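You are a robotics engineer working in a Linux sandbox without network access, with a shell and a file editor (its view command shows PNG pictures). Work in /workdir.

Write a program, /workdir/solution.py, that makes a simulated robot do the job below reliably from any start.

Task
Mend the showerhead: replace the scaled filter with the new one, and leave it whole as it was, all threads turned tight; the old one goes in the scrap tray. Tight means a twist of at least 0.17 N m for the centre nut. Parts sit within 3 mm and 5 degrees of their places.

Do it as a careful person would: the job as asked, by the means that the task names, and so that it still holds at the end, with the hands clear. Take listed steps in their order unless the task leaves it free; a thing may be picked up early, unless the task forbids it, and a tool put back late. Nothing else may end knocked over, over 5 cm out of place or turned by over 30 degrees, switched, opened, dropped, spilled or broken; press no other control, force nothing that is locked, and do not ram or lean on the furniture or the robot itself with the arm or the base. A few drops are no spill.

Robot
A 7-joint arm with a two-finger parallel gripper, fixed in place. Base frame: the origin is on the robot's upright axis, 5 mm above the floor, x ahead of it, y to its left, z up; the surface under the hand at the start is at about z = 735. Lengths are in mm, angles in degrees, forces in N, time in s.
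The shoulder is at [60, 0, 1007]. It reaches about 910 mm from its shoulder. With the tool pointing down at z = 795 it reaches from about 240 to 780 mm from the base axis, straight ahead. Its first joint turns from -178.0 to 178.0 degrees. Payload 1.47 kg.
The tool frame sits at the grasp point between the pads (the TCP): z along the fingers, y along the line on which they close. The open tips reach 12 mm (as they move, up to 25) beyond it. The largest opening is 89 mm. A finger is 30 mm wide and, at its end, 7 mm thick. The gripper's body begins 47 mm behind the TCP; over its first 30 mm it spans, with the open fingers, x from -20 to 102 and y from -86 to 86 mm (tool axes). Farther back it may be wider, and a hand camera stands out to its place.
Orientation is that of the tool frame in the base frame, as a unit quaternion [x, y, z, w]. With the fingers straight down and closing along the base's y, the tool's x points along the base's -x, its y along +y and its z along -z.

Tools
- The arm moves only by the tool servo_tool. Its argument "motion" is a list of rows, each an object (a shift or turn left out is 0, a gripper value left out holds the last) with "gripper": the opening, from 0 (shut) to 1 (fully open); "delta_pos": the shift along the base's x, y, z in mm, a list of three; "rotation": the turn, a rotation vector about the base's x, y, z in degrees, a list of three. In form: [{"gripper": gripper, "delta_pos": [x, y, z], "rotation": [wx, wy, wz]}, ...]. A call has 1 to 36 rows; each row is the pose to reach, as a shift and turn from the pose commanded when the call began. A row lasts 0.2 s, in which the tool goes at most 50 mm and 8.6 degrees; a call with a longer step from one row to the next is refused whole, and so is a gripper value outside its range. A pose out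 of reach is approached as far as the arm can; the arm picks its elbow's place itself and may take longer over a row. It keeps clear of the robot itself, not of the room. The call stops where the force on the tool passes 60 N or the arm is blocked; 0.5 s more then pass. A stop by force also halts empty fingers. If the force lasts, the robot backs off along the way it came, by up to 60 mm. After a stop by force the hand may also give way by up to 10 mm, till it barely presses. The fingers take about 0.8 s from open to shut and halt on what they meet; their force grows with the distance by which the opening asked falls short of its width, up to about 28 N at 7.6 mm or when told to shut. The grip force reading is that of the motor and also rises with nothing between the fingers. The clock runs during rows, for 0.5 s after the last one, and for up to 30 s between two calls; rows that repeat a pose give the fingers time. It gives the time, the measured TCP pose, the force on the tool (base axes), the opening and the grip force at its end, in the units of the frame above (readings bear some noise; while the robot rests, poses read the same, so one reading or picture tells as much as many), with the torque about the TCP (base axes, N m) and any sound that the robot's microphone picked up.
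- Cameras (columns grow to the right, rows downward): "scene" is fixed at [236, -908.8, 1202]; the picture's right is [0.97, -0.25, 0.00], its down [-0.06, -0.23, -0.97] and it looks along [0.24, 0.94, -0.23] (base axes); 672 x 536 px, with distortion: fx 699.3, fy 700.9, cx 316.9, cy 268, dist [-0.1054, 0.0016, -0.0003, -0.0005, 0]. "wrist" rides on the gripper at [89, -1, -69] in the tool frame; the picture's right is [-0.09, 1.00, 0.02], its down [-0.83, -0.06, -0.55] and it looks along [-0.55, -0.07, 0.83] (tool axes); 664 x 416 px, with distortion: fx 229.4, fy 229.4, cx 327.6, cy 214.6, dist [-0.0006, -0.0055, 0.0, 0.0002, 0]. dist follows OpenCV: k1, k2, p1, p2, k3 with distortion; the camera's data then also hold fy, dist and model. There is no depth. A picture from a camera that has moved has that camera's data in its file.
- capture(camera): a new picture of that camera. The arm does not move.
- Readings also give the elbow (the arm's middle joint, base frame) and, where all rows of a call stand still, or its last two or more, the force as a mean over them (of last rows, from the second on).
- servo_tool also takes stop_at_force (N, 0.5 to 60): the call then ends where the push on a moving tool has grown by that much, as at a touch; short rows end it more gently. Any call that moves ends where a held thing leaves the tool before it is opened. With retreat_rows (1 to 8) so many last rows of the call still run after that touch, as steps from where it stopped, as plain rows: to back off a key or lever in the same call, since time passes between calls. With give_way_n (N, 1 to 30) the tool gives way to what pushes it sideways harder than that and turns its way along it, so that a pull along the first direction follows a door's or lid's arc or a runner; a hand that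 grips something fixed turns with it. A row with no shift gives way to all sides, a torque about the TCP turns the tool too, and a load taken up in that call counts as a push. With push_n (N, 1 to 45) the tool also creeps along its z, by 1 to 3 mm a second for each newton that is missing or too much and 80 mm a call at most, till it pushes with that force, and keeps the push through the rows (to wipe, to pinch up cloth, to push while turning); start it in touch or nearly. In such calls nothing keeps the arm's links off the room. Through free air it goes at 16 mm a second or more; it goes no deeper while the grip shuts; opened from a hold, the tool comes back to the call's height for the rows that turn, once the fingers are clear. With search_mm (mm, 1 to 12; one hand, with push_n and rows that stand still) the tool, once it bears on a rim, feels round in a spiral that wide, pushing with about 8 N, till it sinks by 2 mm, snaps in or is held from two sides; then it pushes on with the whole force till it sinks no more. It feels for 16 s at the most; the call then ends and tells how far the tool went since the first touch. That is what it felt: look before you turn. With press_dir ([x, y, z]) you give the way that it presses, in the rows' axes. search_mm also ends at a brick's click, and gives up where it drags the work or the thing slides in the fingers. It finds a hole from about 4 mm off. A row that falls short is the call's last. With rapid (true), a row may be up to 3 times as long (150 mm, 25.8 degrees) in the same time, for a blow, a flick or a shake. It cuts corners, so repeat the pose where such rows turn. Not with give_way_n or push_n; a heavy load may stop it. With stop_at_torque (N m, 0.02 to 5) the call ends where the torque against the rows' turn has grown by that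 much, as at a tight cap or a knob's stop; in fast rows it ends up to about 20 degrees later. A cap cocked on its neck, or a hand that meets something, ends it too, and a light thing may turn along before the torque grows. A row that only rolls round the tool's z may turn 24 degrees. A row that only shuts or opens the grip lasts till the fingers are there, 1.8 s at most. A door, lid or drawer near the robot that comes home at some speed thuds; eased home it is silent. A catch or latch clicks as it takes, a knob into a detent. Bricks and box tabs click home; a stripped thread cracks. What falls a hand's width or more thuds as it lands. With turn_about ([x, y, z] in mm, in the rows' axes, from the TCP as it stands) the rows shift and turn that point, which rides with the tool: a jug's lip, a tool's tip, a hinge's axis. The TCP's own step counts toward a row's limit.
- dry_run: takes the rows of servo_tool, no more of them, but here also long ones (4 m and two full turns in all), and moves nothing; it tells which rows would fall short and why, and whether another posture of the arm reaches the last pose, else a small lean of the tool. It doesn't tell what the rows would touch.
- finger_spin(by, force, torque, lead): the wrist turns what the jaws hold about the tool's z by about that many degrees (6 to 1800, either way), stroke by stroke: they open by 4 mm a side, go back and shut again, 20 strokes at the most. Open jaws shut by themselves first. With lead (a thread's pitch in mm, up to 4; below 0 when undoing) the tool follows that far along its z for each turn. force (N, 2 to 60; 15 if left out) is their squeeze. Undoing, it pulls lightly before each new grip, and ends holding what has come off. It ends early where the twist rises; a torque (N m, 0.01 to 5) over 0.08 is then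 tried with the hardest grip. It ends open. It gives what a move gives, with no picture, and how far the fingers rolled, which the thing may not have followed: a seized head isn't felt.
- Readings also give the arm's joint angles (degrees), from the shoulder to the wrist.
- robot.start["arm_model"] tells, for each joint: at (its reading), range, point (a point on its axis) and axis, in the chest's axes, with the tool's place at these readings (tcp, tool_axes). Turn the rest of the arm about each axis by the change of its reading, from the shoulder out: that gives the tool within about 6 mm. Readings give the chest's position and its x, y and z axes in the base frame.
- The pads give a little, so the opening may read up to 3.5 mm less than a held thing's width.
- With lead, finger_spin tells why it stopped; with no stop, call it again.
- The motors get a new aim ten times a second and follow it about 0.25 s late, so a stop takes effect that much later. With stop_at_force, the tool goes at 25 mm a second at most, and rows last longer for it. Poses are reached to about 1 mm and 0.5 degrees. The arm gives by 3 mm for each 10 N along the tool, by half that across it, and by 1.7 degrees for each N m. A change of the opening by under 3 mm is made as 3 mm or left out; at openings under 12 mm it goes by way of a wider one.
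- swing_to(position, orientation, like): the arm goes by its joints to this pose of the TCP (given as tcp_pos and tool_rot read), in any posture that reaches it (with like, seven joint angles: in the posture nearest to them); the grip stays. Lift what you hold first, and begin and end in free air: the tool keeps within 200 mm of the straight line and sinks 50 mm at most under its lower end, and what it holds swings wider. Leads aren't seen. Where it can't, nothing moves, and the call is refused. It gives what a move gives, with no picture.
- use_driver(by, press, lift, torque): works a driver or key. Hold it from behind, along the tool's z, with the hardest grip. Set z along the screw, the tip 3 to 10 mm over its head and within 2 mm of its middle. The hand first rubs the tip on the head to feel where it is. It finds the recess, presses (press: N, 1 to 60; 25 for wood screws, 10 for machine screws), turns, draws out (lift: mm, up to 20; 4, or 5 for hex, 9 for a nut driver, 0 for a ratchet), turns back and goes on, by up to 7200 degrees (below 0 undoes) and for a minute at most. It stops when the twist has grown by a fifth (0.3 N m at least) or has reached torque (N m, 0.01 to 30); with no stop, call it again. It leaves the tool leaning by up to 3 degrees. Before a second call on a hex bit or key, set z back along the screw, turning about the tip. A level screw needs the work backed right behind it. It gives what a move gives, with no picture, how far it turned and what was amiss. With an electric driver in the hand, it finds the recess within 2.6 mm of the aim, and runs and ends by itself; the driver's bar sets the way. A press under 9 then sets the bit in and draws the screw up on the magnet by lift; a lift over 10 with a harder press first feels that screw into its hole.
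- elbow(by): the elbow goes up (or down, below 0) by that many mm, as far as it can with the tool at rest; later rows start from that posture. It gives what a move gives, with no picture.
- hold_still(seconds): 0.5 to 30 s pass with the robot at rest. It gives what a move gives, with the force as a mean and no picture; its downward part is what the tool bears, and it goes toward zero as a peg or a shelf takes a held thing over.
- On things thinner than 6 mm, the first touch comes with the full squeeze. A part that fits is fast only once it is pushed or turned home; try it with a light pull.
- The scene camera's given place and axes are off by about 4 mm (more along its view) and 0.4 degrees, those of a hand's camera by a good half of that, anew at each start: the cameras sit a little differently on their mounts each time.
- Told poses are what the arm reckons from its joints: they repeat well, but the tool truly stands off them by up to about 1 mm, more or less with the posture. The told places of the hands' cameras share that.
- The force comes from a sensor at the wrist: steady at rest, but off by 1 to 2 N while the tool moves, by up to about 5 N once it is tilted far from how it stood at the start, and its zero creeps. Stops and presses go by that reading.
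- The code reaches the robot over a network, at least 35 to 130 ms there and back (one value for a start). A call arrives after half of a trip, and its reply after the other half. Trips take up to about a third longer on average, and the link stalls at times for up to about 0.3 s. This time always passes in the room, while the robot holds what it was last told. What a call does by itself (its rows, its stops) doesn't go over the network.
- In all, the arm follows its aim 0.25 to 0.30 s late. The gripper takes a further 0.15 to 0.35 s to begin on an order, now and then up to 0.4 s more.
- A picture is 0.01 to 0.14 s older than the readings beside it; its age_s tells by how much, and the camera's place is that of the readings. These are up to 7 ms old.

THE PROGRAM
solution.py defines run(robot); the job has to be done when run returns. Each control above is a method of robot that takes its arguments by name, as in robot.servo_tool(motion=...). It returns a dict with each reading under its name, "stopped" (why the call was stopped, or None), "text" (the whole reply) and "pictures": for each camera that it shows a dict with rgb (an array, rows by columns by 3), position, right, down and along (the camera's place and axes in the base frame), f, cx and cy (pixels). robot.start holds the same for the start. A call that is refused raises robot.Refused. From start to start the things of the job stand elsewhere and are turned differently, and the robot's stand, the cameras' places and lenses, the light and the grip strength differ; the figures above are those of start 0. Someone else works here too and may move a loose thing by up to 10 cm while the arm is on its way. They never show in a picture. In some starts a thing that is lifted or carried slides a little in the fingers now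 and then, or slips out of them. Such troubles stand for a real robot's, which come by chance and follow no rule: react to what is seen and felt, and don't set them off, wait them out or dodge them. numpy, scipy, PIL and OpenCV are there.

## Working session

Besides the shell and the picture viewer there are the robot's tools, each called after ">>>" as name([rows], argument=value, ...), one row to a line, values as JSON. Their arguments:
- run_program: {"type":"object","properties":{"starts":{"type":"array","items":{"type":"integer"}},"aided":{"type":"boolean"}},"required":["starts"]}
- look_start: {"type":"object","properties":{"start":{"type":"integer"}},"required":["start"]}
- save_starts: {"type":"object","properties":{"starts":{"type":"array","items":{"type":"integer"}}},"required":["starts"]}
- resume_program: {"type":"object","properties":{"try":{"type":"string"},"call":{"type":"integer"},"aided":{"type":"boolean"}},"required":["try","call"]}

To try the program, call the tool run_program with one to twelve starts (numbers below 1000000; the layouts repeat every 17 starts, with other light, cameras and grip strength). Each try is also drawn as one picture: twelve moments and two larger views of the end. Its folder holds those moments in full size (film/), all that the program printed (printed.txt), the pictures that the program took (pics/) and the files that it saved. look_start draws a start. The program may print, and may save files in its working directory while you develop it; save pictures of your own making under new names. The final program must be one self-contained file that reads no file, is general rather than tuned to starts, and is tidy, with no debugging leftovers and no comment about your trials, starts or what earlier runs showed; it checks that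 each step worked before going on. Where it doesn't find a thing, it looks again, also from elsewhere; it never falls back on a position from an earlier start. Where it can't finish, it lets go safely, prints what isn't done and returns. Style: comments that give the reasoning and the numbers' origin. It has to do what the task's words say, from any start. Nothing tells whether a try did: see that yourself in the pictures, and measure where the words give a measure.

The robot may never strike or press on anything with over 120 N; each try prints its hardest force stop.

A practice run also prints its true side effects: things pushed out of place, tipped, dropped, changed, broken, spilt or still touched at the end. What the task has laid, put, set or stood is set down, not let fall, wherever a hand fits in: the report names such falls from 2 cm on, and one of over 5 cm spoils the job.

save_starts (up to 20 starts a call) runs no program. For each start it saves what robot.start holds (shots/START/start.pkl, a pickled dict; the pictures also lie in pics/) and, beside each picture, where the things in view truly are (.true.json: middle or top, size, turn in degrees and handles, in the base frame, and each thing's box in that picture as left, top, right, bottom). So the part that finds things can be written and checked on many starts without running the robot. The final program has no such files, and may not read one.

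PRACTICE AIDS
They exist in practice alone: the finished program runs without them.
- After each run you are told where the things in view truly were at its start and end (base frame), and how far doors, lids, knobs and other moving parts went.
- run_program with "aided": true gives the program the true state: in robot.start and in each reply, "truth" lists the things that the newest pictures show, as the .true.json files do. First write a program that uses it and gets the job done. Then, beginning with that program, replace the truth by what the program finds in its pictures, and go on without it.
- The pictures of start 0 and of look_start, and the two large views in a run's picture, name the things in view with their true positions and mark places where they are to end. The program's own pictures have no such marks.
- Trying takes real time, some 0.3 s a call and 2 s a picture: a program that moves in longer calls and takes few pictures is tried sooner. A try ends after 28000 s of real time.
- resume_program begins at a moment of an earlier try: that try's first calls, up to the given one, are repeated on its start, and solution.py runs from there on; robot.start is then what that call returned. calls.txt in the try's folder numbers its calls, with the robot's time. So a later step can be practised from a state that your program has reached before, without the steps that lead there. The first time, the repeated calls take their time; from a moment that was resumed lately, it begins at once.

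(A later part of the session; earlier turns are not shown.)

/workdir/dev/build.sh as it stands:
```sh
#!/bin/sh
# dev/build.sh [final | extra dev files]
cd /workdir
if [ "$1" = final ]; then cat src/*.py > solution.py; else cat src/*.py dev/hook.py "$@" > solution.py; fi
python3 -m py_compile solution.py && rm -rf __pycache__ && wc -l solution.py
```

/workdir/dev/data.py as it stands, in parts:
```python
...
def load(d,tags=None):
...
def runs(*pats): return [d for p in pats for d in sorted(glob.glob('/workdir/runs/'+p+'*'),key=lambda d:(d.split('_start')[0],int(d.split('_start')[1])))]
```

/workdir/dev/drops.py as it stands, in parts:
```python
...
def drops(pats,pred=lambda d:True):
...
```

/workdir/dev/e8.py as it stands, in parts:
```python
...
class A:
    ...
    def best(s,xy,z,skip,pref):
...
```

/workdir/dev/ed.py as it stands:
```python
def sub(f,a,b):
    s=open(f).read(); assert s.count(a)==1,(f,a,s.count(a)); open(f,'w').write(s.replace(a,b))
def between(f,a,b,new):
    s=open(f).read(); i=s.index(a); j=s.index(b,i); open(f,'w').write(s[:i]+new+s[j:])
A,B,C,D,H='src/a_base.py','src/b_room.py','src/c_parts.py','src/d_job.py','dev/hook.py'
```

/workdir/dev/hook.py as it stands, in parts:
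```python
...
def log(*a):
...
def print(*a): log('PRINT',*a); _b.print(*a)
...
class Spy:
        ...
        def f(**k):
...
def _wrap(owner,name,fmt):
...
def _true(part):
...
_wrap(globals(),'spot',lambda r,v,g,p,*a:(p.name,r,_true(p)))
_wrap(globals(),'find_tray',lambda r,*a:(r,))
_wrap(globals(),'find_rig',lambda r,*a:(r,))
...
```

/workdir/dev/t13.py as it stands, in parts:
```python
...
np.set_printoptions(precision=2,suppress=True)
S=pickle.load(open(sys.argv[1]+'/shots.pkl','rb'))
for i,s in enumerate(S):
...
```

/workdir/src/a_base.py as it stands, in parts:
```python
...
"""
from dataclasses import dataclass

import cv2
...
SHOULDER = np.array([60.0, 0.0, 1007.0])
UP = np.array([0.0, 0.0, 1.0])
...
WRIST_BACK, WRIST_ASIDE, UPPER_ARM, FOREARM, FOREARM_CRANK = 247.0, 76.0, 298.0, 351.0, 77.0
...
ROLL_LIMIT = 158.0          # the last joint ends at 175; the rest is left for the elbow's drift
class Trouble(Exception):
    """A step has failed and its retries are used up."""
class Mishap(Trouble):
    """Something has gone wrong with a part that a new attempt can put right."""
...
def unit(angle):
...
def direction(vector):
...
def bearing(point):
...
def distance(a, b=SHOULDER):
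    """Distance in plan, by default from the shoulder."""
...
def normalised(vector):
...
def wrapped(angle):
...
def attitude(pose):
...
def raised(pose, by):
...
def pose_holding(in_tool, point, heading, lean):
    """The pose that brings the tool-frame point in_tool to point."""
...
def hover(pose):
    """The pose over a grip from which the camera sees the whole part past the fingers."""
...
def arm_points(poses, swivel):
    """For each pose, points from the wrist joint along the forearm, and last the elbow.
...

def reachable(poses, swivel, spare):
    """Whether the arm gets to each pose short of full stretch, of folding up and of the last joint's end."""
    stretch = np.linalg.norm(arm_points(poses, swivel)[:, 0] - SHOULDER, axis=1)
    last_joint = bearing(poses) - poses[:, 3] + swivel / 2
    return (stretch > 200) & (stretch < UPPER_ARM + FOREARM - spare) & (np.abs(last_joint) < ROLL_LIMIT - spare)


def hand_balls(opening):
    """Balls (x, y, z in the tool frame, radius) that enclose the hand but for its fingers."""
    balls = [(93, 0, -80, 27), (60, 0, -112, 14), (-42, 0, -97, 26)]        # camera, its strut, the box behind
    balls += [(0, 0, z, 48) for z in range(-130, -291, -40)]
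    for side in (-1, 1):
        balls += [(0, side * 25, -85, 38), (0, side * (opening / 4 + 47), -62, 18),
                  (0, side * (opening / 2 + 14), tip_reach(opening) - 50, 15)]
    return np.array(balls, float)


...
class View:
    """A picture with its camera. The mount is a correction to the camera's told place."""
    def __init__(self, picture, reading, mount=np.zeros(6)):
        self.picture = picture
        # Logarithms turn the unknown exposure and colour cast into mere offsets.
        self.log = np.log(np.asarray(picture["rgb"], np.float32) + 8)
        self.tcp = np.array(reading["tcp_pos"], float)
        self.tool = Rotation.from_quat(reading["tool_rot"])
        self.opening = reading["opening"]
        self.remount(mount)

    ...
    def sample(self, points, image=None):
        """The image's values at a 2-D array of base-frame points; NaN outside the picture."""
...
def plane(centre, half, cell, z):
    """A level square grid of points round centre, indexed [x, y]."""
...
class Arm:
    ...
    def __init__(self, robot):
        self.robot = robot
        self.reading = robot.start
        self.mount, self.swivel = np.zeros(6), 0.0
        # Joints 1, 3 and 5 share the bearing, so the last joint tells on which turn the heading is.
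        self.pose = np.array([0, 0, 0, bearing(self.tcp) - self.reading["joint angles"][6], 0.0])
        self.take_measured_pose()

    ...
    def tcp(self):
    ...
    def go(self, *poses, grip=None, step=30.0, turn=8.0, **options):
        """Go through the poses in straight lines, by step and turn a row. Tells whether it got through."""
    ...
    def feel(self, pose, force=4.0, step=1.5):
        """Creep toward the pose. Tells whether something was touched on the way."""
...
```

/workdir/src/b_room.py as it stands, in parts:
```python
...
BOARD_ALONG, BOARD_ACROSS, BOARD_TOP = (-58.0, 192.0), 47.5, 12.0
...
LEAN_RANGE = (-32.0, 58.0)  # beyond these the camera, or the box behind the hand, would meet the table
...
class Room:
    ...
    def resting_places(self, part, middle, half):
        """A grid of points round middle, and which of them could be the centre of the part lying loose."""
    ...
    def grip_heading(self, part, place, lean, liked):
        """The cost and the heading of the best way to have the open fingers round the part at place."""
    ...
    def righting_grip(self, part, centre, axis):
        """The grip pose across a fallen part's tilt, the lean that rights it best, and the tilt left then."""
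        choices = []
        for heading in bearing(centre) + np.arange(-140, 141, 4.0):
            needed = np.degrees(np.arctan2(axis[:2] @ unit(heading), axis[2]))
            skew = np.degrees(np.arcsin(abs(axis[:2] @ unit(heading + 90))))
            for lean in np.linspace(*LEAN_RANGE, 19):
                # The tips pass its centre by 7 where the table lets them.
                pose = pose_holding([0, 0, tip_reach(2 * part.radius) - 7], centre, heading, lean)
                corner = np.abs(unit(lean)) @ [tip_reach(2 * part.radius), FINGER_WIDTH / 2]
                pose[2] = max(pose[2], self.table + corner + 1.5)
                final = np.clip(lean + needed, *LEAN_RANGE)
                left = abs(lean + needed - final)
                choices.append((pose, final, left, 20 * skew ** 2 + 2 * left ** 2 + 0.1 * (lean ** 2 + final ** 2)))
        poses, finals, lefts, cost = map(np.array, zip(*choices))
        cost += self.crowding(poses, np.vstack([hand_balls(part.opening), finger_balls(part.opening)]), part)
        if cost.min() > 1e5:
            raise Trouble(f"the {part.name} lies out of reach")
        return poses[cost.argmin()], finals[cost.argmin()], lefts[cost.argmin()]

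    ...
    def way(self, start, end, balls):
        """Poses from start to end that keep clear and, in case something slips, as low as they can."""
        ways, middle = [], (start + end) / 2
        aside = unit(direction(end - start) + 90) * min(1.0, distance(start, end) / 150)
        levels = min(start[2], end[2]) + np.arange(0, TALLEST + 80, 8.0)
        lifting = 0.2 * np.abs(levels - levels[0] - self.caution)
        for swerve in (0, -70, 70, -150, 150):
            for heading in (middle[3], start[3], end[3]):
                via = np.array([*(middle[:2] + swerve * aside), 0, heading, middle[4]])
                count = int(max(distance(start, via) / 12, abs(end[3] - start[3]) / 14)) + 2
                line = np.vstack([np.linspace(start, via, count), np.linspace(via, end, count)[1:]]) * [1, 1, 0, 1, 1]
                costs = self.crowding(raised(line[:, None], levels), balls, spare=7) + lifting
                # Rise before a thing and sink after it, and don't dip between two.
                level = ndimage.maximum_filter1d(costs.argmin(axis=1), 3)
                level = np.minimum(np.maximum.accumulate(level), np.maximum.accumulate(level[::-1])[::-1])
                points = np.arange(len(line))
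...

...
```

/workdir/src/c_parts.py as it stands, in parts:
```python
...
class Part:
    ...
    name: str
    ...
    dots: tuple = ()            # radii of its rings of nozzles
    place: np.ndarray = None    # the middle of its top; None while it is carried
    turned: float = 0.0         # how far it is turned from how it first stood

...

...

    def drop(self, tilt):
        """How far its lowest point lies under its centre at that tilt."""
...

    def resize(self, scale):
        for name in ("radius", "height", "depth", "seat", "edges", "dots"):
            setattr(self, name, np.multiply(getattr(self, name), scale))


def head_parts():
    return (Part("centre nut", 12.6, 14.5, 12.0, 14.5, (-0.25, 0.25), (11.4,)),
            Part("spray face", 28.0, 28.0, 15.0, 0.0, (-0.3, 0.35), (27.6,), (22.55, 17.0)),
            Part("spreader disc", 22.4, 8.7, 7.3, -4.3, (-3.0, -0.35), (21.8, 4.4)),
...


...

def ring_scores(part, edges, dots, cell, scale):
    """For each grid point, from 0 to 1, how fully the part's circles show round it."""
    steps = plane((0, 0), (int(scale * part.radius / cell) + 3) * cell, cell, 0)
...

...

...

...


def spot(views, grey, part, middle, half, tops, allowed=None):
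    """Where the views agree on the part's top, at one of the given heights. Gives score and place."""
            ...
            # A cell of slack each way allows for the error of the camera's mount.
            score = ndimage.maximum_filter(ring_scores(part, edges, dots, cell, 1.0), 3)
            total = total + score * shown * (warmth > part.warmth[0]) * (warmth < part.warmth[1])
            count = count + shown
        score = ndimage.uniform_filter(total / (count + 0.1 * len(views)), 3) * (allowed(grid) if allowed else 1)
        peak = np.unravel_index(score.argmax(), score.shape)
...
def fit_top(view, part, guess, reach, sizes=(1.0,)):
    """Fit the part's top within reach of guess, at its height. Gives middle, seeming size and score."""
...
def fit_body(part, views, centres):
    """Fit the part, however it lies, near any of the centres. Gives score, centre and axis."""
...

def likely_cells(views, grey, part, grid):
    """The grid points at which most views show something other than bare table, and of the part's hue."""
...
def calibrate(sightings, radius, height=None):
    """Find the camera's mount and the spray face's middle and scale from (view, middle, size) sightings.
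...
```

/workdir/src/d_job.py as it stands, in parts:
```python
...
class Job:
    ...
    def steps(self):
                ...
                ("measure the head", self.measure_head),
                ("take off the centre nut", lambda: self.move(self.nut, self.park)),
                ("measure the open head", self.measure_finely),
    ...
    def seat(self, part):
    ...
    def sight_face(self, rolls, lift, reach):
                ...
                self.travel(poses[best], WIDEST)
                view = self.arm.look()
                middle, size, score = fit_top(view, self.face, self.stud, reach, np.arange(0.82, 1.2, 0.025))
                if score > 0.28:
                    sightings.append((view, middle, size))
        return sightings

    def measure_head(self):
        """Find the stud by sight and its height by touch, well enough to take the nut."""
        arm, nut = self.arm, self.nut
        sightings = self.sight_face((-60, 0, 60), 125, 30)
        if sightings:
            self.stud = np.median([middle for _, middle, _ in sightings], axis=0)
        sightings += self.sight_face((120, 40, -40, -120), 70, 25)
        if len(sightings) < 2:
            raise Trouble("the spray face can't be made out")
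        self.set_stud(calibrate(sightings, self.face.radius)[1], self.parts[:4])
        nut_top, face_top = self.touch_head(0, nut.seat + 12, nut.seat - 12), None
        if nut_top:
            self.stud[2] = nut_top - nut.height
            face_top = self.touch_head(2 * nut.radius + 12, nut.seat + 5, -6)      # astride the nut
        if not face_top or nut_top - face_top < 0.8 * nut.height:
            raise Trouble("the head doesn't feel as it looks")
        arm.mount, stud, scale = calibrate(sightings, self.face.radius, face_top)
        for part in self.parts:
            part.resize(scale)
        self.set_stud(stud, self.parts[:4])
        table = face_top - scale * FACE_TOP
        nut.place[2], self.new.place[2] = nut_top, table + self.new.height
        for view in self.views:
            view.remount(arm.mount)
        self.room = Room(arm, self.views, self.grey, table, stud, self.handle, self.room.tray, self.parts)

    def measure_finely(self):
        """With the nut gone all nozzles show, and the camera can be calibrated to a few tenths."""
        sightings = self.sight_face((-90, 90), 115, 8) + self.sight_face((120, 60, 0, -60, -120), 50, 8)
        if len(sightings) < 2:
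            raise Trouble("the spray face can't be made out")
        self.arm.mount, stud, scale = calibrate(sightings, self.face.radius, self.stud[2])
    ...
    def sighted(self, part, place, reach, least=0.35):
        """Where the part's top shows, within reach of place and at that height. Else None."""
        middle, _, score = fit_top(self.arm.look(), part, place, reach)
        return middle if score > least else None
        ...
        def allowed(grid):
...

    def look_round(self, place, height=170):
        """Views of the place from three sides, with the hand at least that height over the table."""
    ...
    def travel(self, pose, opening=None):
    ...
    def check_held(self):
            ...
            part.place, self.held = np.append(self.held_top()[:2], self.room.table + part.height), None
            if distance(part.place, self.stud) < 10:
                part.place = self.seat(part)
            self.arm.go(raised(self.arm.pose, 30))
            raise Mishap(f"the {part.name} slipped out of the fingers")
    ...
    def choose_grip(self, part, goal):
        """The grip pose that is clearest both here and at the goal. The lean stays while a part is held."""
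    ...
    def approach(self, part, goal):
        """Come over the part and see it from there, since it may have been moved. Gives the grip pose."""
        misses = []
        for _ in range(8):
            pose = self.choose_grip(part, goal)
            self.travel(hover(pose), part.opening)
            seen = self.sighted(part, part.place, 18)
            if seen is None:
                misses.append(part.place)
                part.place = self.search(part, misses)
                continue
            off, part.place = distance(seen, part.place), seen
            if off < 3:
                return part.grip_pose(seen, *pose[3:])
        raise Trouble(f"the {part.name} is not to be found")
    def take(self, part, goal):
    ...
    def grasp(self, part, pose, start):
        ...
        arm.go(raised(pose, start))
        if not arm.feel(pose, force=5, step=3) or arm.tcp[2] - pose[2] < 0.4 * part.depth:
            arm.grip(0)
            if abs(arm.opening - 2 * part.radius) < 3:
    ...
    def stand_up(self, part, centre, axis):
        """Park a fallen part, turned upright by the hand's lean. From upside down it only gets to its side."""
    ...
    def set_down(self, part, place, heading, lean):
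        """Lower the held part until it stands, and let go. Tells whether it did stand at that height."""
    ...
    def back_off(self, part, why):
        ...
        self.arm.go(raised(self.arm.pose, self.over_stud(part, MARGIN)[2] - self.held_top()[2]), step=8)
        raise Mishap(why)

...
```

View /workdir/tmp/m.png

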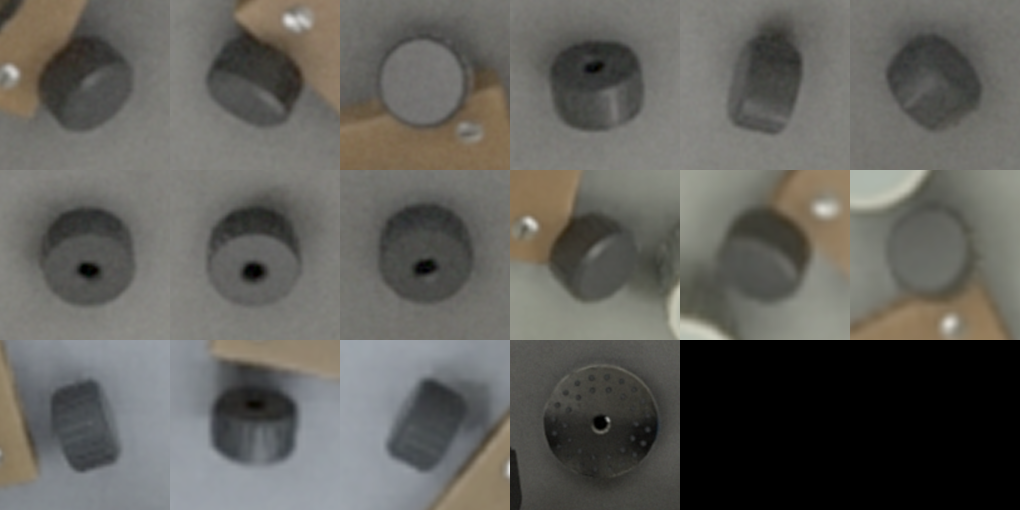

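```bash
cd /workdir && cat > dev/t22.py <<'E'
exec(open('dev/drops.py').read())
import re
src=open('src/c_parts.py').read()
old=marks
def new(view,grid,cell):
    e,d,w,sh=old(view,grid,cell); patch=view.sample(grid); patch[np.isnan(patch)]=np.median(view.log)
    light=cv2.GaussianBlur(patch.mean(axis=2),(0,0),0.5/cell)
    return e,np.abs(light-ndimage.median_filter(light,int(SZ/cell)*2+1))*sh*GAIN,w,sh
R={}
for r in runs('022','024_start1','021_start33'):
    L=open(r+'/log.txt').read(); cal=re.findall(r'calibrate \[(.*)\] \[(.*)\] (\S+)',L)
    if len(cal)<3: continue
    mount,stud,_=[np.array(x.split(),float) for x in cal[-1]]; k=float(cal[-1][2])*float(cal[-2][2]); face=head_parts()[1]; face.resize(k); S=load(r)
    fits=re.findall(r'fit_top pic(\d+) (\S+) spray face \[(.*?)\].* s (\S+)',L)
    for name,marks,SZ,GAIN in (('old',old,0,0),('m2.6',new,2.6,1.6),('m3.6',new,3.6,1.6)):
        si=[]
        for n,(i,tag,p,s) in enumerate(fits):
            v=View(S[int(i)]['pic'],S[int(i)]['state'],mount); p=np.array(p.split(),float)
            if 'sighted' in tag:
                m,_,sc=fit_top(v,face,p+[3,-2,0],18); R.setdefault((name,'sighted' if float(s)>.35 else 'low'),[]).append((sc,distance(m,p)))
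            else:
                m,z,sc=fit_top(v,face,stud+[3,-2,0],8,np.arange(0.92,1.1,0.025)); R.setdefault((name,'rough' if 'measure_head' in tag else 'fine'),[]).append((sc,distance(m,stud)))
                if 'measure_head' not in tag and sc>.28: si.append((v,m,z))
        mo,st,kk=calibrate(si,face.radius,stud[2]); R.setdefault((name,'cal'),[]).append((kk,distance(st,stud)))
for k in sorted(R,key=lambda k:k[::-1]):
    a=np.array(R[k]); print(k,len(a),*( (a[:,0],a[:,1]) if k[1]=='low' else (np.percentile(a[:,0],[0,5,50,100]),np.percentile(a[:,1],[50,95,100]))))
E
time python3 dev/t22.py
```

```text
('m2.6', 'cal') 12 [1. 1. 1. 1.] [0.01 0.02 0.03]
('m3.6', 'cal') 12 [1. 1. 1. 1.] [0.01 0.03 0.04]
('old', 'cal') 12 [1. 1. 1. 1.] [0.01 0.02 0.04]
('m2.6', 'fine') 82 [0.38 0.43 0.58 0.69] [0.16 0.37 0.51]
('m3.6', 'fine') 82 [0.34 0.37 0.51 0.62] [0.16 0.37 0.51]
('old', 'fine') 82 [0.43 0.46 0.63 0.84] [0.16 0.33 0.51]
('m2.6', 'low') 3 [0.19 0.21 0.28] [0.04 0.09 2.76]
('m3.6', 'low') 3 [0.19 0.19 0.23] [10.18  0.1   2.75]
('old', 'low') 3 [0.21 0.23 0.22] [0.02 0.08 0.16]
('m2.6', 'rough') 84 [0.31 0.36 0.48 0.63] [0.31 0.65 0.76]
('m3.6', 'rough') 84 [0.28 0.33 0.42 0.54] [0.32 0.66 1.1 ]
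('old', 'rough') 84 [0.3  0.38 0.54 0.8 ] [0.33 0.77 2.9 ]
('m2.6', 'sighted') 44 [0.38 0.43 0.58 0.69] [0.02 0.06 0.09]
('m3.6', 'sighted') 44 [0.32 0.35 0.46 0.58] [0.03 0.04 0.07]
('old', 'sighted') 44 [0.5  0.57 0.72 0.83] [0.02 0.03 0.04]
real	2m24.485s
user	2m11.305s
sys	0m0.863s
```

```bash
cd /workdir && cat > dev/t23.py <<'E'
exec(open('dev/drops.py').read())
import re
from dataclasses import replace
R={}
for r in runs('022','024_start1','021_start33','018'):
    L=open(r+'/log.txt').read(); cal=re.findall(r'calibrate \[(.*)\] \[(.*)\] (\S+)',L)
    if len(cal)<3: continue
    mount,stud,_=[np.array(x.split(),float) for x in cal[-1]]; k=float(cal[-1][2])*float(cal[-2][2]); face=head_parts()[1]; face.resize(k); S=load(r)
    for i,tag,p,s in re.findall(r'fit_top pic(\d+) (sighted\S+) spray face \[(.*?)\].* s (\S+)',L):
        v=View(S[int(i)]['pic'],S[int(i)]['state'],mount); p=np.array(p.split(),float)
        for e in ((27.6,),(27.6,4.3),(27.2,4.3),(27.6,26.4,4.3)):
            m,_,sc=fit_top(v,replace(face,dots=(),edges=np.array(e)*k),p+[3,-2,0],18); R.setdefault((e,tag[8:11]=='fit' if float(s)>.35 else 2),[]).append((sc,distance(m,p)))
for k in sorted(R,key=lambda k:k[::-1]):
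    a=np.array(R[k]); print(k,len(a),*( (a[:,0],a[:,1]) if k[1]==2 else (np.percentile(a[:,0],[0,5,50,100]),np.percentile(a[:,1],[50,95,100]))))
def end_scores(part,views,centre,axis,radii):
    _,view,side=max(((normalised(v.eye-centre)@axis*s,v,s) for v in views for s in (1,-1)),key=lambda c:c[0])
    u=normalised(np.cross(axis,view.eye-centre)); cell=.4
    grid=centre+side*axis*part.height/2+plane((0,0),part.radius+6,cell,0)@[u,np.cross(axis,u),axis]
    e,d,_,_=marks(view,grid,cell); n=len(grid)//2
    return side*axis[2],np.array([ring_scores(q,e,d,cell,1)[n-5:n+6,n-5:n+6].max() for q in [part]+[replace(part,dots=(),edges=(r,)) for r in radii]])
for d in drops(['023','024'],lambda d:d['part'] in('centre nut','spray face')):
    p=d['p']; V=d['close'] or d['wide']; g,ok=d['room'].resting_places(p,np.array(d['t']['centre'],float),12); s,c,a=fit_body(p,V,g[ok])
    print(p.name,d['t']['tilt'],len(d['close']),'%.2f'%s,*end_scores(p,V,c,a,(2.5,3,3.5) if 'nut' in p.name else np.array((23,24,25,26))*p.radius/28))
E
python3 dev/t23.py
```

```text
((27.2, 4.3), False) 62 [0.38 0.48 0.61 0.76] [0.57 1.17 1.78]
((27.6,), False) 62 [0.34 0.53 0.65 0.77] [0.31 0.69 1.3 ]
((27.6, 4.3), False) 62 [0.39 0.52 0.65 0.79] [0.24 0.69 1.3 ]
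((27.6, 26.4, 4.3), False) 62 [0.31 0.39 0.52 0.68] [0.32 0.76 1.74]
((27.2, 4.3), True) 16 [0.47 0.48 0.57 0.7 ] [0.37 0.81 0.91]
((27.6,), True) 16 [0.55 0.56 0.65 0.78] [0.23 0.62 0.67]
((27.6, 4.3), True) 16 [0.48 0.51 0.61 0.74] [0.11 0.36 0.49]
((27.6, 26.4, 4.3), True) 16 [0.39 0.39 0.49 0.61] [0.24 0.78 1.14]
((27.2, 4.3), 2) 3 [0.34 0.39 0.52] [0.87 7.33 3.  ]
((27.6,), 2) 3 [0.31 0.36 0.48] [1.12 2.16 3.23]
((27.6, 4.3), 2) 3 [0.34 0.4  0.51] [1.72 7.01 3.22]
((27.6, 26.4, 4.3), 2) 3 [0.28 0.33 0.45] [0.65 7.63 2.56]
spray face 0 0 0.37 0.9990395904358486 [0.52 0.14 0.25 0.28 0.41]
spray face 0 0 0.36 0.9983499754813304 [0.45 0.13 0.21 0.24 0.36]
centre nut 0 0 0.44 0.9698121664474909 [0.63 0.08 0.07 0.07]
spray face 0 0 0.36 0.99914221794228 [0.52 0.14 0.16 0.25 0.39]
spray face 180 3 0.41 0.9988094126507497 [0.34 0.53 0.56 0.58 0.59]
centre nut 90 3 0.45 0.463604957638734 [0.46 0.14 0.11 0.09]
spray face 0 0 0.36 0.9997704805185533 [0.54 0.14 0.17 0.18 0.33]
centre nut 0 0 0.53 0.9845241738201003 [0.62 0.05 0.03 0.05]
spray face 16 3 0.45 0.960540756456835 [0.67 0.1  0.17 0.23 0.41]
centre nut 38 3 0.46 0.8153879364807488 [0.74 0.1  0.07 0.05]
centre nut 90 3 0.47 0.028882166771760764 [0.7  0.78 0.76 0.66]
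centre nut 180 3 0.53 0.9982832375452043 [0.6  0.78 0.76 0.69]
spray face 14 3 0.47 0.9779511169090777 [0.54 0.08 0.18 0.26 0.39]
centre nut 37 3 0.44 0.8349780957463899 [0.54 0.01 0.01 0.01]
centre nut 90 3 0.53 0.019931307653798993 [0.73 0.79 0.77 0.74]
spray face 15 3 0.47 0.970334616122785 [0.68 0.21 0.37 0.4  0.47]
```

```bash
cd /workdir && python3 - <<'E'
exec(open('dev/ed.py').read())
sub(A,'import dataclass\n','import dataclass, replace\n')
between(A,'def reachable','def hand_balls','''def reachable(poses, swivel, spare):
    """Whether the arm gets to each pose neither stretched nor folded up, and without flipping its wrist."""
    wrist, *_, crank, elbow = np.swapaxes(arm_points(poses, swivel), 0, 1)
    stretch = np.linalg.norm(wrist - SHOULDER, axis=1)
    inward = normalised(np.cross(np.cross(crank - elbow, wrist - crank), wrist - crank))
    bent = (attitude(poses).apply(UP) * inward).sum(axis=1) > 0.2 + spare / 200
    last_joint = bearing(poses) - poses[:, 3] + swivel / 2
    return bent & (stretch > 200) & (stretch < UPPER_ARM + FOREARM - spare) & (np.abs(last_joint) < ROLL_LIMIT - spare)


''')
sub(B,'''            for lean in np.linspace(*LEAN_RANGE, 19):
                # The tips pass its centre by 7 where the table lets them.
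                pose = pose_holding([0, 0,''','''            for lean, aside in product(np.linspace(*LEAN_RANGE, 19), (0, -8, 8)):
                # The tips pass its centre by 7 where the table lets them.
                pose = pose_holding([aside, 0,''')
sub(B,'''20 * skew ** 2 + 2 * left ** 2 + 0.1 * (lean ** 2 + final ** 2)))''','''20 * skew ** 2 + 15 * left + (lean ** 2 + final ** 2) / 20 + aside ** 2))''')
sub(A,'import dataclass, replace\n','import dataclass, replace\nfrom itertools import product\n')
sub(B,'''            for heading in (middle[3], start[3], end[3]):
                via = np.array([*(middle[:2] + swerve * aside), 0, heading, middle[4]])''','''            for heading, lean in dict.fromkeys(product((middle[3], start[3], end[3]), (middle[4], 0))):
                via = np.array([*(middle[:2] + swerve * aside), 0, heading, lean])''')
sub(C,'''    place: np.ndarray = None ''','''    underside: tuple = ()       # radii of circles that show only from below; none if its ends are alike
    upset: bool = False         # whether it may have fallen over
    place: np.ndarray = None ''')
sub(C,'"edges", "dots"):','"edges", "dots", "underside"):')
sub(C,'(11.4,)),','(11.4,), underside=(2.8,)),')
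sub(C,'(22.55, 17.0)),','(22.55, 17.0), (23.0,)),')
sub(C,'def likely_cells','''def top_direction(part, views, centre, axis):
    """Which way the fitted part's top faces, told by the end that shows best. None if that is no end of it."""
    view, axis = max(product(views, (axis, -axis)), key=lambda pair: normalised(pair[0].eye - centre) @ pair[1])
    cell, aside = 0.4, normalised(np.cross(axis, view.eye - centre))
    end = plane((0, 0), part.radius + 6, cell, part.height / 2)
    edges, dots, _, _ = marks(view, centre + end @ [aside, np.cross(axis, aside), axis], cell)

    def shows(circles):
        return ring_scores(replace(part, edges=circles, dots=()), edges, dots, cell)[distance(end, UP) < 2].max() > 0.35

    if not shows(part.edges):
        return None
    if not len(part.underside):
        return axis * np.sign(axis[2])
    return -axis if shows(part.underside) else axis


def likely_cells''')
sub(C,'cell, scale):\n    """For each grid','cell, scale=1.0):\n    """For each grid')
sub(C,'dots, cell, 1.0), 3)','dots, cell), 3)')
sub(C,'tops, allowed=None):','tops):')
sub(C,' * (allowed(grid) if allowed else 1)','')
between(D,'''        middle, _, score = fit_top(self.arm.look(), part''','    def look_round','''        view = self.arm.look()
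        for model in (part, replace(part, dots=())):        # where chrome mirrors the dark hand, only its rim shows
            middle, _, score = fit_top(view, model, place, reach)
            if score > least:
                return middle
        return None

    def search(self, part):
        """Find the part, near its place or else anywhere. Gives its centre and the direction of its top."""
        for look, half in ((lambda: self.look_round(part.place), 170), (self.look_again, 470)):
            views = look()
            grid, possible = self.room.resting_places(part, part.place, half)
            centres = grid[possible & likely_cells(views, self.grey, part, grid)]
            for _ in range(4):
                score, guess, _ = fit_body(part, views, centres) if len(centres) else (0, None, None)
                if score < 0.25:
                    break
                near, close = distance(centres, guess) < 25, self.look_round(guess, 100)
                score, centre, axis = fit_body(part, close, centres[near])
                top = top_direction(part, close, centre, axis)
                if score > 0.33 and top is not None:
                    return centre, top
                centres = centres[~near]
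        raise Trouble(f"the {part.name} is not to be seen")

    def recover(self, part):
        """Find a part that was moved or has fallen. Unless it stands upright on the table, stand it there."""
        centre, top = self.search(part)
        tilt = np.degrees(np.arccos(top[2]))
        part.place = centre + part.drop(tilt) * UP
        part.upset = tilt > 10 or abs(centre[2] - part.height / 2 - self.room.table) > 2.5
        if part.upset:
            self.stand_up(part, centre, top)
        else:
            part.place[2] = self.room.table + part.height

''')
between(D,'''        misses = []
        for _ in range(8):''','''            off, part.place = dist''','''        for _ in range(8):
            if part.upset:
                self.recover(part)
                continue
            pose = self.choose_grip(part, goal)
            self.travel(hover(pose), part.opening)
            seen = self.sighted(part, part.place, 18)
            if seen is None:
                self.recover(part)
                continue
''')
sub(D,'''            if distance(part.place, self.stud) < 10:
                part.place = self.seat(part)
            self.arm.go''','''            part.upset = distance(part.place, self.stud) > 4
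            if not part.upset:
                part.place = self.seat(part)
            self.arm.go''')
sub(D,'''        raise Mishap(why)''','''        part.upset = True
        raise Mishap(why)''')
sub(D,'''        if not arm.feel(pose, force=5, step=3) or arm.tcp[2] - pose[2] < 0.4 * part.depth:
''','''        if arm.feel(pose, force=5, step=3):
            arm.go(raised(pose, arm.tcp[2] - pose[2] + 1.5))        # the tips come forward as they shut
        if arm.tcp[2] - pose[2] < part.depth - 2:
''')
sub(H,"_wrap(globals(),'find_tray'","""_wrap(globals(),'fit_body',lambda r,p,v,c:(p.name,'n',len(c),'s %.2f'%r[0],r[1],'tilt %.0f'%np.degrees(np.arccos(abs(r[2][2]))),_true(p)))
_wrap(globals(),'top_direction',lambda r,*a:(r,))
_wrap(Room,'righting_grip',lambda r,*a:(r,'roll %.0f'%(r[0][3]-bearing(r[0]))))
_wrap(globals(),'find_tray'""")
E
cat > dev/extra_lay.py <<'E'

# dev: lay parts on their side, flipped and on the board's edge; then the job goes on
def _nm(p): return {'new filter':'filter'}.get(p.name,p.name)
def _tr(p): return _SPY.truth.get(_nm(p))
def _quiet(f,*a):
    try: f(*a)
    except Mishap as e:
        if "doesn't stand" not in str(e): raise
_DONE=set()
def _lay(j,p):
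    if p.name in _DONE: return
    _DONE.add(p.name)
    rng=np.random.default_rng(int(j.stud[0]*100+p.radius)); a=j.arm; what=rng.choice(['edge','side','flip'][:1 if p is j.disc else 2 if p is j.new else 3])
    log('DROP',p.name,what)
    if what=='edge':
        j.take(p,j.seat)
        xy=j.stud[:2]+unit(j.handle+90)*rng.choice([-1,1])*(BOARD_ACROSS+p.radius*rng.uniform(.4,.8))+unit(j.handle)*rng.uniform(-50,-10)
        pl=np.append(xy,j.room.table+p.height+11); j.set_down(p,pl,j.room.grip_heading(p,pl,a.pose[4],a.pose[3])[1],a.pose[4])
    else:
        j.approach(p,None)
        _quiet(j.stand_up,p,p.place-UP*p.height/2,-UP)
        if what=='flip':
            c,t=j.search(p); _quiet(j.stand_up,p,c,-t)
    p.upset=True; log('DROP laid',_tr(p)['tilt'])
_steps=Job.steps
def _s(j):
    s=_steps(j); out=s[:7]
    for p,st in zip((j.new,j.disc,j.face,j.nut),s[7:]): out+=[('lay',lambda p=p:_lay(j,p)),st]
    return out
Job.steps=_s
E
dev/build.sh dev/extra_lay.py; python3 - <<'E'
exec(open('dev/drops.py').read())
X=[]
for r in runs('022','024','018'):
    for s in pickle.load(open(r+'/shots.pkl','rb'))[2:]:
        st=s['state']; x=Rotation.from_quat(st['tool_rot']).apply([1,0,0]); p=np.array([[*st['tcp_pos'],direction(x),np.degrees(np.arcsin(x[2]))]]); j=np.radians(st['joint angles'])
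        wrist,*_,crank,elbow=np.swapaxes(arm_points(p,0),0,1); inw=normalised(np.cross(np.cross(crank-elbow,wrist-crank),wrist-crank))
        X.append(((attitude(p).apply(UP)*inw).sum(),np.sin(j[5])*np.cos(j[4]),distance(p[0]),p[0,4],wrapped(p[0,3]-bearing(p[0])),*st['joint angles'][2:]))
X=np.array(X); print(np.percentile(X[:,0]-X[:,1],[1,50,99])); print(X[np.argsort(X[:,0])[:6]])
E
```

```text
1645 solution.py
[-0.04  0.03  0.08]
[[  -0.15   -0.16  459.58   58.06   40.42   45.1   145.1   104.9    38.7  -154.3 ]
 [   0.49    0.41  518.1     8.01   -0.36    4.7   125.3    -4.     24.2     3.2 ]
 [   0.49    0.41  518.31    8.06   -0.32    4.8   125.3    -4.5    24.1     3.7 ]
 [   0.49    0.41  518.02    7.88   -0.56    3.8   125.3    -3.9    24.3     3.5 ]
 [   0.56    0.47  436.72    0.     -5.05   -4.8   135.9     2.7    28.2     3.1 ]
 [   0.57    0.49  454.94    0.14    5.03   13.2   131.9    -8.2    29.4     0.7 ]]
```

>>> run_program(starts=[1,3,4,7,8,9], aided=true)

```text
start 1: the program ran to its end; ended at 1400 s after 724 calls; force stops 0; side effects: none; picture: runs/025_start1/film.png
truly, at the start (base frame, mm): filter middle [507.0, 559.0, 764.0], turned 5.0 degrees; spray face middle [539.0, 398.0, 815.0], turned -89.0 degrees; centre nut middle [539.0, 398.0, 837.0], turned 92.0 degrees; scrap top [662.0, 137.0, 754.0], turned -78.0 degrees; toilet roll middle [400.0, 253.0, 799.0], turned 34.0 degrees; scrap tray middle [662.0, 137.0, 762.0], turned -78.0 degrees
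truly, at the end (base frame, mm): filter middle [538.0, 398.0, 802.0], turned 14.0 degrees; spreader disc middle [539.0, 399.0, 820.0], turned -88.0 degrees; spray face middle [348.0, 389.0, 779.0], turned -130.0 degrees; scaled filter middle [664.0, 141.0, 768.0], turned -88.0 degrees; scrap top [662.0, 137.0, 754.0], turned -78.0 degrees
Mishap: the arm was stopped on its way.
Mishap: the arm was stopped on its way.
Mishap: the arm was stopped on its way.
Mishap: the arm was stopped on its way.
Mishap: the arm was stopped on its way.
Mishap: the arm was stopped on its way.
Mishap: the arm was stopped on its way.
Mishap: the arm was stopped on its way.
Stopped: 8 attempts have failed. Not done: refit the spray face, lay, screw the centre nut tight.

start 3: the program ran to its end; ended at 2283 s after 1043 calls; force stops 0; side effects: none; picture: runs/025_start3/film.png
truly, at the start (base frame, mm): filter middle [489.0, 339.0, 750.0], turned -103.0 degrees; spray face middle [579.0, 278.0, 798.0], turned -97.0 degrees; centre nut middle [579.0, 278.0, 819.0], turned 171.0 degrees; scrap top [684.0, 15.0, 741.0], turned -102.0 degrees; scrap tray middle [684.0, 15.0, 750.0], turned -102.0 degrees; tumbler middle [354.0, 236.0, 783.0], turned -60.0 degrees
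truly, at the end (base frame, mm): 
Mishap: the new filter slipped out of the fingers.
Mishap: the arm was stopped on its way.
Mishap: the arm was stopped on its way.
Mishap: the spray face slipped out of the fingers.
Mishap: the arm was stopped on its way.
Mishap: the arm was stopped on its way.
Mishap: the arm was stopped on its way.
Mishap: the arm was stopped on its way.
Mishap: the arm was stopped on its way.
Stopped: 8 attempts have failed. Not done: refit the spray face, lay, screw the centre nut tight.

start 4: the program ran to its end; ended at 1729 s after 886 calls; force stops 0; side effects: none; picture: runs/025_start4/film.png
truly, at the start (base frame, mm): filter middle [631.0, 300.0, 755.0], turned 66.0 degrees; spray face middle [526.0, 32.0, 805.0], turned -90.0 degrees; centre nut middle [526.0, 32.0, 828.0], turned -45.0 degrees; scrap top [648.0, -238.0, 745.0], turned -80.0 degrees; toilet roll middle [466.0, -389.0, 790.0], turned -139.0 degrees; scrap tray middle [648.0, -238.0, 753.0], turned -80.0 degrees
truly, at the end (base frame, mm): spray face middle [527.0, 32.0, 805.0], turned 32.0 degrees; centre nut middle [526.0, 32.0, 827.0], turned -45.0 degrees; scaled filter middle [647.0, -239.0, 759.0], turned -90.0 degrees; scrap top [648.0, -238.0, 745.0], turned -80.0 degrees; brown bottle middle [449.0, 160.0, 802.0], turned -80.0 degrees; leaflet middle [850.0, 34.0, 876.0], turned -91.0 degrees; scrap tray middle [648.0, -238.0, 753.0], turned -80.0 degrees
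Mishap: the spray face doesn't stand where it was put.
The centre nut is down on the face and tight at 0.36 N m.
The showerhead is mended.

start 7: the program ran to its end; ended at 2251 s after 989 calls; force stops 0; side effects: none; picture: runs/025_start7/film.png
truly, at the start (base frame, mm): filter middle [476.0, 479.0, 752.0], turned -162.0 degrees; spray face middle [581.0, 363.0, 799.0], turned -82.0 degrees; centre nut middle [581.0, 363.0, 821.0], turned -116.0 degrees; scrap top [739.0, 118.0, 743.0], turned -70.0 degrees; shower gel bottle middle [480.0, 145.0, 832.0], turned -123.0 degrees
truly, at the end (base frame, mm): filter middle [582.0, 364.0, 787.0], turned 154.0 degrees; spreader disc middle [581.0, 363.0, 804.0], turned -80.0 degrees; spray face middle [460.0, 438.0, 766.0], turned -116.0 degrees; centre nut middle [479.0, 315.0, 746.0], turned 121.0 degrees; scaled filter middle [736.0, 118.0, 756.0], turned -82.0 degrees; scrap top [739.0, 118.0, 743.0], turned -70.0 degrees
Mishap: the new filter slipped out of the fingers.
Mishap: the new filter slipped out of the fingers.
Mishap: the arm was stopped on its way.
Mishap: the arm was stopped on its way.
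Mishap: the arm was stopped on its way.
Mishap: the arm was stopped on its way.
Mishap: the arm was stopped on its way.
Mishap: the arm was stopped on its way.
Mishap: the arm was stopped on its way.
Mishap: the arm was stopped on its way.
Mishap: the arm was stopped on its way.
Stopped: 8 attempts have failed. Not done: refit the spray face, lay, screw the centre nut tight.

start 8: the program ran to its end; ended at 1698 s after 883 calls; force stops 0; side effects: none; picture: runs/025_start8/film.png
truly, at the start (base frame, mm): filter middle [490.0, 219.0, 748.0], turned 131.0 degrees; spray face middle [593.0, 90.0, 797.0], turned -93.0 degrees; centre nut middle [593.0, 90.0, 819.0], turned -169.0 degrees; scrap top [705.0, -170.0, 739.0], turned -107.0 degrees; brown bottle middle [396.0, 27.0, 796.0], turned -161.0 degrees; scrap tray middle [705.0, -170.0, 747.0], turned -107.0 degrees
truly, at the end (base frame, mm): spray face middle [593.0, 90.0, 797.0], turned -164.0 degrees; centre nut middle [593.0, 90.0, 818.0], turned -123.0 degrees; scaled filter middle [703.0, -168.0, 752.0], turned -93.0 degrees; scrap top [705.0, -170.0, 739.0], turned -107.0 degrees; spray bottle middle [683.0, 260.0, 870.0], turned 103.0 degrees; brown bottle middle [396.0, 27.0, 796.0], turned -161.0 degrees; scrap tray middle [705.0, -170.0, 747.0], turned -107.0 degrees; leaflet middle [943.0, 144.0, 869.0], turned -89.0 degrees
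The centre nut is down on the face and tight at 0.38 N m.
The showerhead is mended.

start 9: the program ran to its end; ended at 1356 s after 672 calls; force stops 0; side effects: sh face on the floor; picture: runs/025_start9/film.png
truly, at the start (base frame, mm): filter middle [332.0, 577.0, 748.0], turned -81.0 degrees; spray face middle [472.0, 471.0, 798.0], turned -77.0 degrees; centre nut middle [472.0, 471.0, 822.0], turned -6.0 degrees; scrap top [670.0, 242.0, 738.0], turned -87.0 degrees; scrap tray middle [670.0, 242.0, 746.0], turned -87.0 degrees
truly, at the end (base frame, mm): filter middle [472.0, 472.0, 785.0], turned -82.0 degrees; spreader disc middle [472.0, 471.0, 804.0], turned -70.0 degrees; centre nut middle [371.0, 423.0, 742.0], turned -95.0 degrees; scaled filter middle [671.0, 244.0, 752.0], turned -77.0 degrees; scrap top [670.0, 242.0, 738.0], turned -87.0 degrees
Mishap: the spray face slipped out of the fingers.
Stopped: the spray face is not to be seen. Not done: refit the spray face, lay, screw the centre nut tight.
```

```bash
cd /workdir && for r in 1 3 7; do grep -m2 -B4 "^# PRINT Mishap: the arm" runs/025_start$r/mycalls.txt | grep -v "^#\|hold " | sed 's/mean force.*//; s/F \[.* o / o /; s/out of reach, approached as far as the arm can//' | cut -c1-200; done; for f in runs/025_start{9,4}/log.txt; do grep -h "^DROP\|^righting\|^SUM\|^fit_body\|^top_d\|PRINT" $f | sed 's/array//; s/DROP //; s/righting_grip/   rg/; s/yaw.*//; s/fit_body [a-z]* //; s/\(\.[0-9][0-9]\)[0-9]*/\1/g' | tr -s ' ' | cut -c1-120 | tail -22; done
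```

```text
570 serv travel/look_round 1011.3 (([94.8,222.9,917.9,22.2,-0.]),([0.6,-0.2,0.5]))  o 88.8 j3 21.3
571 serv travel/look_round 1014.1 (([-54.7,179.6,909.9,14.9,0.]),([35.4,10.5,8.2]))  o 88.8 j3 35.0 : row 11 (row 11: the arm would meet the robot's body; short by 
572 elbo keep_elbow/travel 1015.1   o 88.8 j3 30.7 : row 1
573 serv travel/look_round 1015.8 (([-19.3,190.1,948.1,17.,0.2]),([0.2,-0.2,0.5]))  o 88.8 j3 27.8
--
611 serv travel/look_round 1115.0 (([101.7,227.,981.9,20.,-0.]),([-0.2,0.1,-0.7]))  o 88.8 j3 20.1
612 serv travel/look_round 1117.8 (([-45.3,185.6,909.9,11.9,0.]),([33.9,10.,72.2]))  o 88.8 j3 30.9 : row 11 (row 11: the arm would meet the robot's body; short by 
613 elbo keep_elbow/travel 1119.2   o 88.8 j3 6.4
614 serv travel/look_round 1120.0 (([-11.4,195.6,1012.1,14.2,0.3]),([0.1,-0.4,-0.2]))  o 88.8 j3 5.9
613 serv travel/look_round 1120.3 (([273.6,44.3,957.7,-76.6,-0.]),([0.3,-0.1,0.7]))  o 88.8 j3 3.1
614 serv travel/look_round 1122.6 (([183.,-31.4,957.7,-116.9,0.]),([21.8,18.1,0.6]))  o 88.8 j3 1.1 : row 8 (row 8: the arm would meet the robot's body; short by 4.
615 serv travel/look_round 1123.4 (([204.8,-13.3,988.3,-107.4,-0.]),([-0.2,0.1,0.3]))  o 88.8 j3 0.7
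--
663 serv travel/look_round 1252.4 (([239.7,15.4,1029.7,-92.1,0.]),([-0.2,1.,-0.4]))  o 88.8 j3 2.1
664 serv travel/look_round 1254.6 (([185.7,-29.6,957.7,-116.1,0.]),([0.,0.3,38.9]))  o 88.8 j3 -1.3 : row 8 (row 8: the arm would meet the robot's body; short by 15
665 serv travel/look_round 1255.5 (([185.7,-29.3,1026.6,-116.,-0.1]),([0.,0.,0.]))  o 88.8 j3 -1.5
525 serv travel/look_round 941.5 (([233.3,98.4,966.9,-41.5,-0.]),([0.2,0.5,-0.7]))  o 88.8 j3 5.5
526 serv travel/look_round 943.1 (([97.4,-9.2,958.9,-83.9,0.]),([95.3,75.5,7.7]))  o 88.8 j3 5.4 : row 5 (row 5: the arm would meet the robot's body; short by 6.
527 serv travel/look_round 943.9 (([192.7,66.3,996.6,-54.,0.1]),([0.4,0.2,1.1]))  o 88.8 j3 4.9
--
579 serv travel/look_round 1080.9 (([186.9,62.2,1030.9,-55.6,-0.]),([0.5,-0.5,-0.]))  o 88.8 j3 4.4
580 serv travel/look_round 1081.9 (([102.5,-4.7,958.9,-81.8,0.]),([70.2,55.1,71.7]))  o 88.8 j3 3.9 : row 2 (row 2: the arm would meet the robot's body; short by 6.
581 serv travel/look_round 1082.7 (([172.7,50.4,1060.6,-59.7,0.1]),([-0.1,0.4,0.2]))  o 88.8 j3 3.9
top_direction None
face n 4572 s 0.28 [465.54 499.58 745.95] tilt 36 true [-654.0, 1089.0, 56.0] tilt 90 
face n 384 s 0.24 [450.01 516.34 765.21] tilt 82 true [-654.0, 1089.0, 56.0] tilt 90 
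top_direction [ 0.31 -0.94 0.14]
face n 4188 s 0.25 [484.21 419.91 789.91] tilt 86 true [-654.0, 1089.0, 56.0] tilt 90 
face n 617 s 0.26 [483.67 418.87 786.8 ] tilt 79 true [-654.0, 1089.0, 56.0] tilt 90 
top_direction None
face n 3571 s 0.24 [467.22 403.86 757.75] tilt 87 true [-654.0, 1089.0, 56.0] tilt 90 
face n 27581 s 0.32 [200.39 142.87 757.28] tilt 52 true [-654.0, 1089.0, 56.0] tilt 90 
face n 99 s 0.20 [199.99 123.47 769.45] tilt 76 true [-654.0, 1089.0, 56.0] tilt 90 
top_direction None
face n 27482 s 0.30 [494.43 413.98 780.68] tilt 84 true [-654.0, 1089.0, 56.0] tilt 90 
face n 848 s 0.25 [480.83 417.92 788.68] tilt 89 true [-654.0, 1089.0, 56.0] tilt 90 
top_direction None
face n 26634 s 0.29 [688.08 541.49 764.76] tilt 84 true [-654.0, 1089.0, 56.0] tilt 90 
face n 197 s 0.23 [683.52 540.05 763.54] tilt 77 true [-654.0, 1089.0, 56.0] tilt 90 
top_direction None
face n 26437 s 0.29 [144.46 204.68 768.13] tilt 87 true [-654.0, 1089.0, 56.0] tilt 90 
face n 124 s 0.19 [154.97 179.55 757.73] tilt 85 true [-654.0, 1089.0, 56.0] tilt 90 
top_direction None
PRINT Stopped: the spray face is not to be seen. Not done: refit the spray face, lay, screw the centre nut tight.
SUM calls 672 t 1356.2 j [103. 43. 51. 129.] swivel 0 elbow 191 F 8 tw 0 []
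top_direction [-0. 0.02 1. ]
centre nut flip
 rg (([640.3 , 28.71, 772.42, -92.24, -32. ]), 58.0, 90.0) roll -95
nut n 4383 s 0.55 [634.21 37.52 753.03] tilt 90 true [634.0, 38.0, 769.0] tilt 90 
nut n 163 s 0.60 [634.32 37.35 752.89] tilt 89 true [634.0, 38.0, 769.0] tilt 90 
top_direction [ 0.02 1. -0.02]
 rg (([633.71, 22.21, 769.28, 87.72, 58. ]), -30.88, 0.0) roll 86
laid 179
nut n 4443 s 0.62 [640.52 35.51 747.2 ] tilt 12 true [641.0, 39.0, 762.0] tilt 179 
nut n 183 s 0.61 [640.44 35.72 748.7 ] tilt 3 true [641.0, 39.0, 762.0] tilt 179 
top_direction [ 0.04 0.03 -1. ]
 rg (([646.33, 43.14, 772.42, 51.52, -32. ]), 58.0, 87.28) roll 47
nut n 4495 s 0.55 [642.57 34.79 754.02] tilt 89 true [643.0, 35.0, 768.0] tilt 90 
nut n 169 s 0.58 [642.63 34.69 752.91] tilt 88 true [643.0, 35.0, 768.0] tilt 90 
top_direction [ 0.08 1. -0.03]
 rg (([643.05, 44.15, 772.42, 87.41, -32. ]), 58.0, 1.50) roll 83
nut n 4360 s 0.62 [641.81 39.59 748.59] tilt 5 true [642.0, 40.0, 756.0] tilt 0 
nut n 180 s 0.61 [641.94 39.49 747.74] tilt 6 true [642.0, 40.0, 756.0] tilt 0 
top_direction [-0.1 -0.04 0.99]
PRINT The centre nut is down on the face and tight at 0.36 N m.
PRINT The showerhead is mended.
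SUM calls 886 t 1728.9 j [ 68. 54. 45. 148.] swivel 0 elbow 156 F 7 tw 5 [0.12, 0.22, 0.35, 0.36, 0.45]
```

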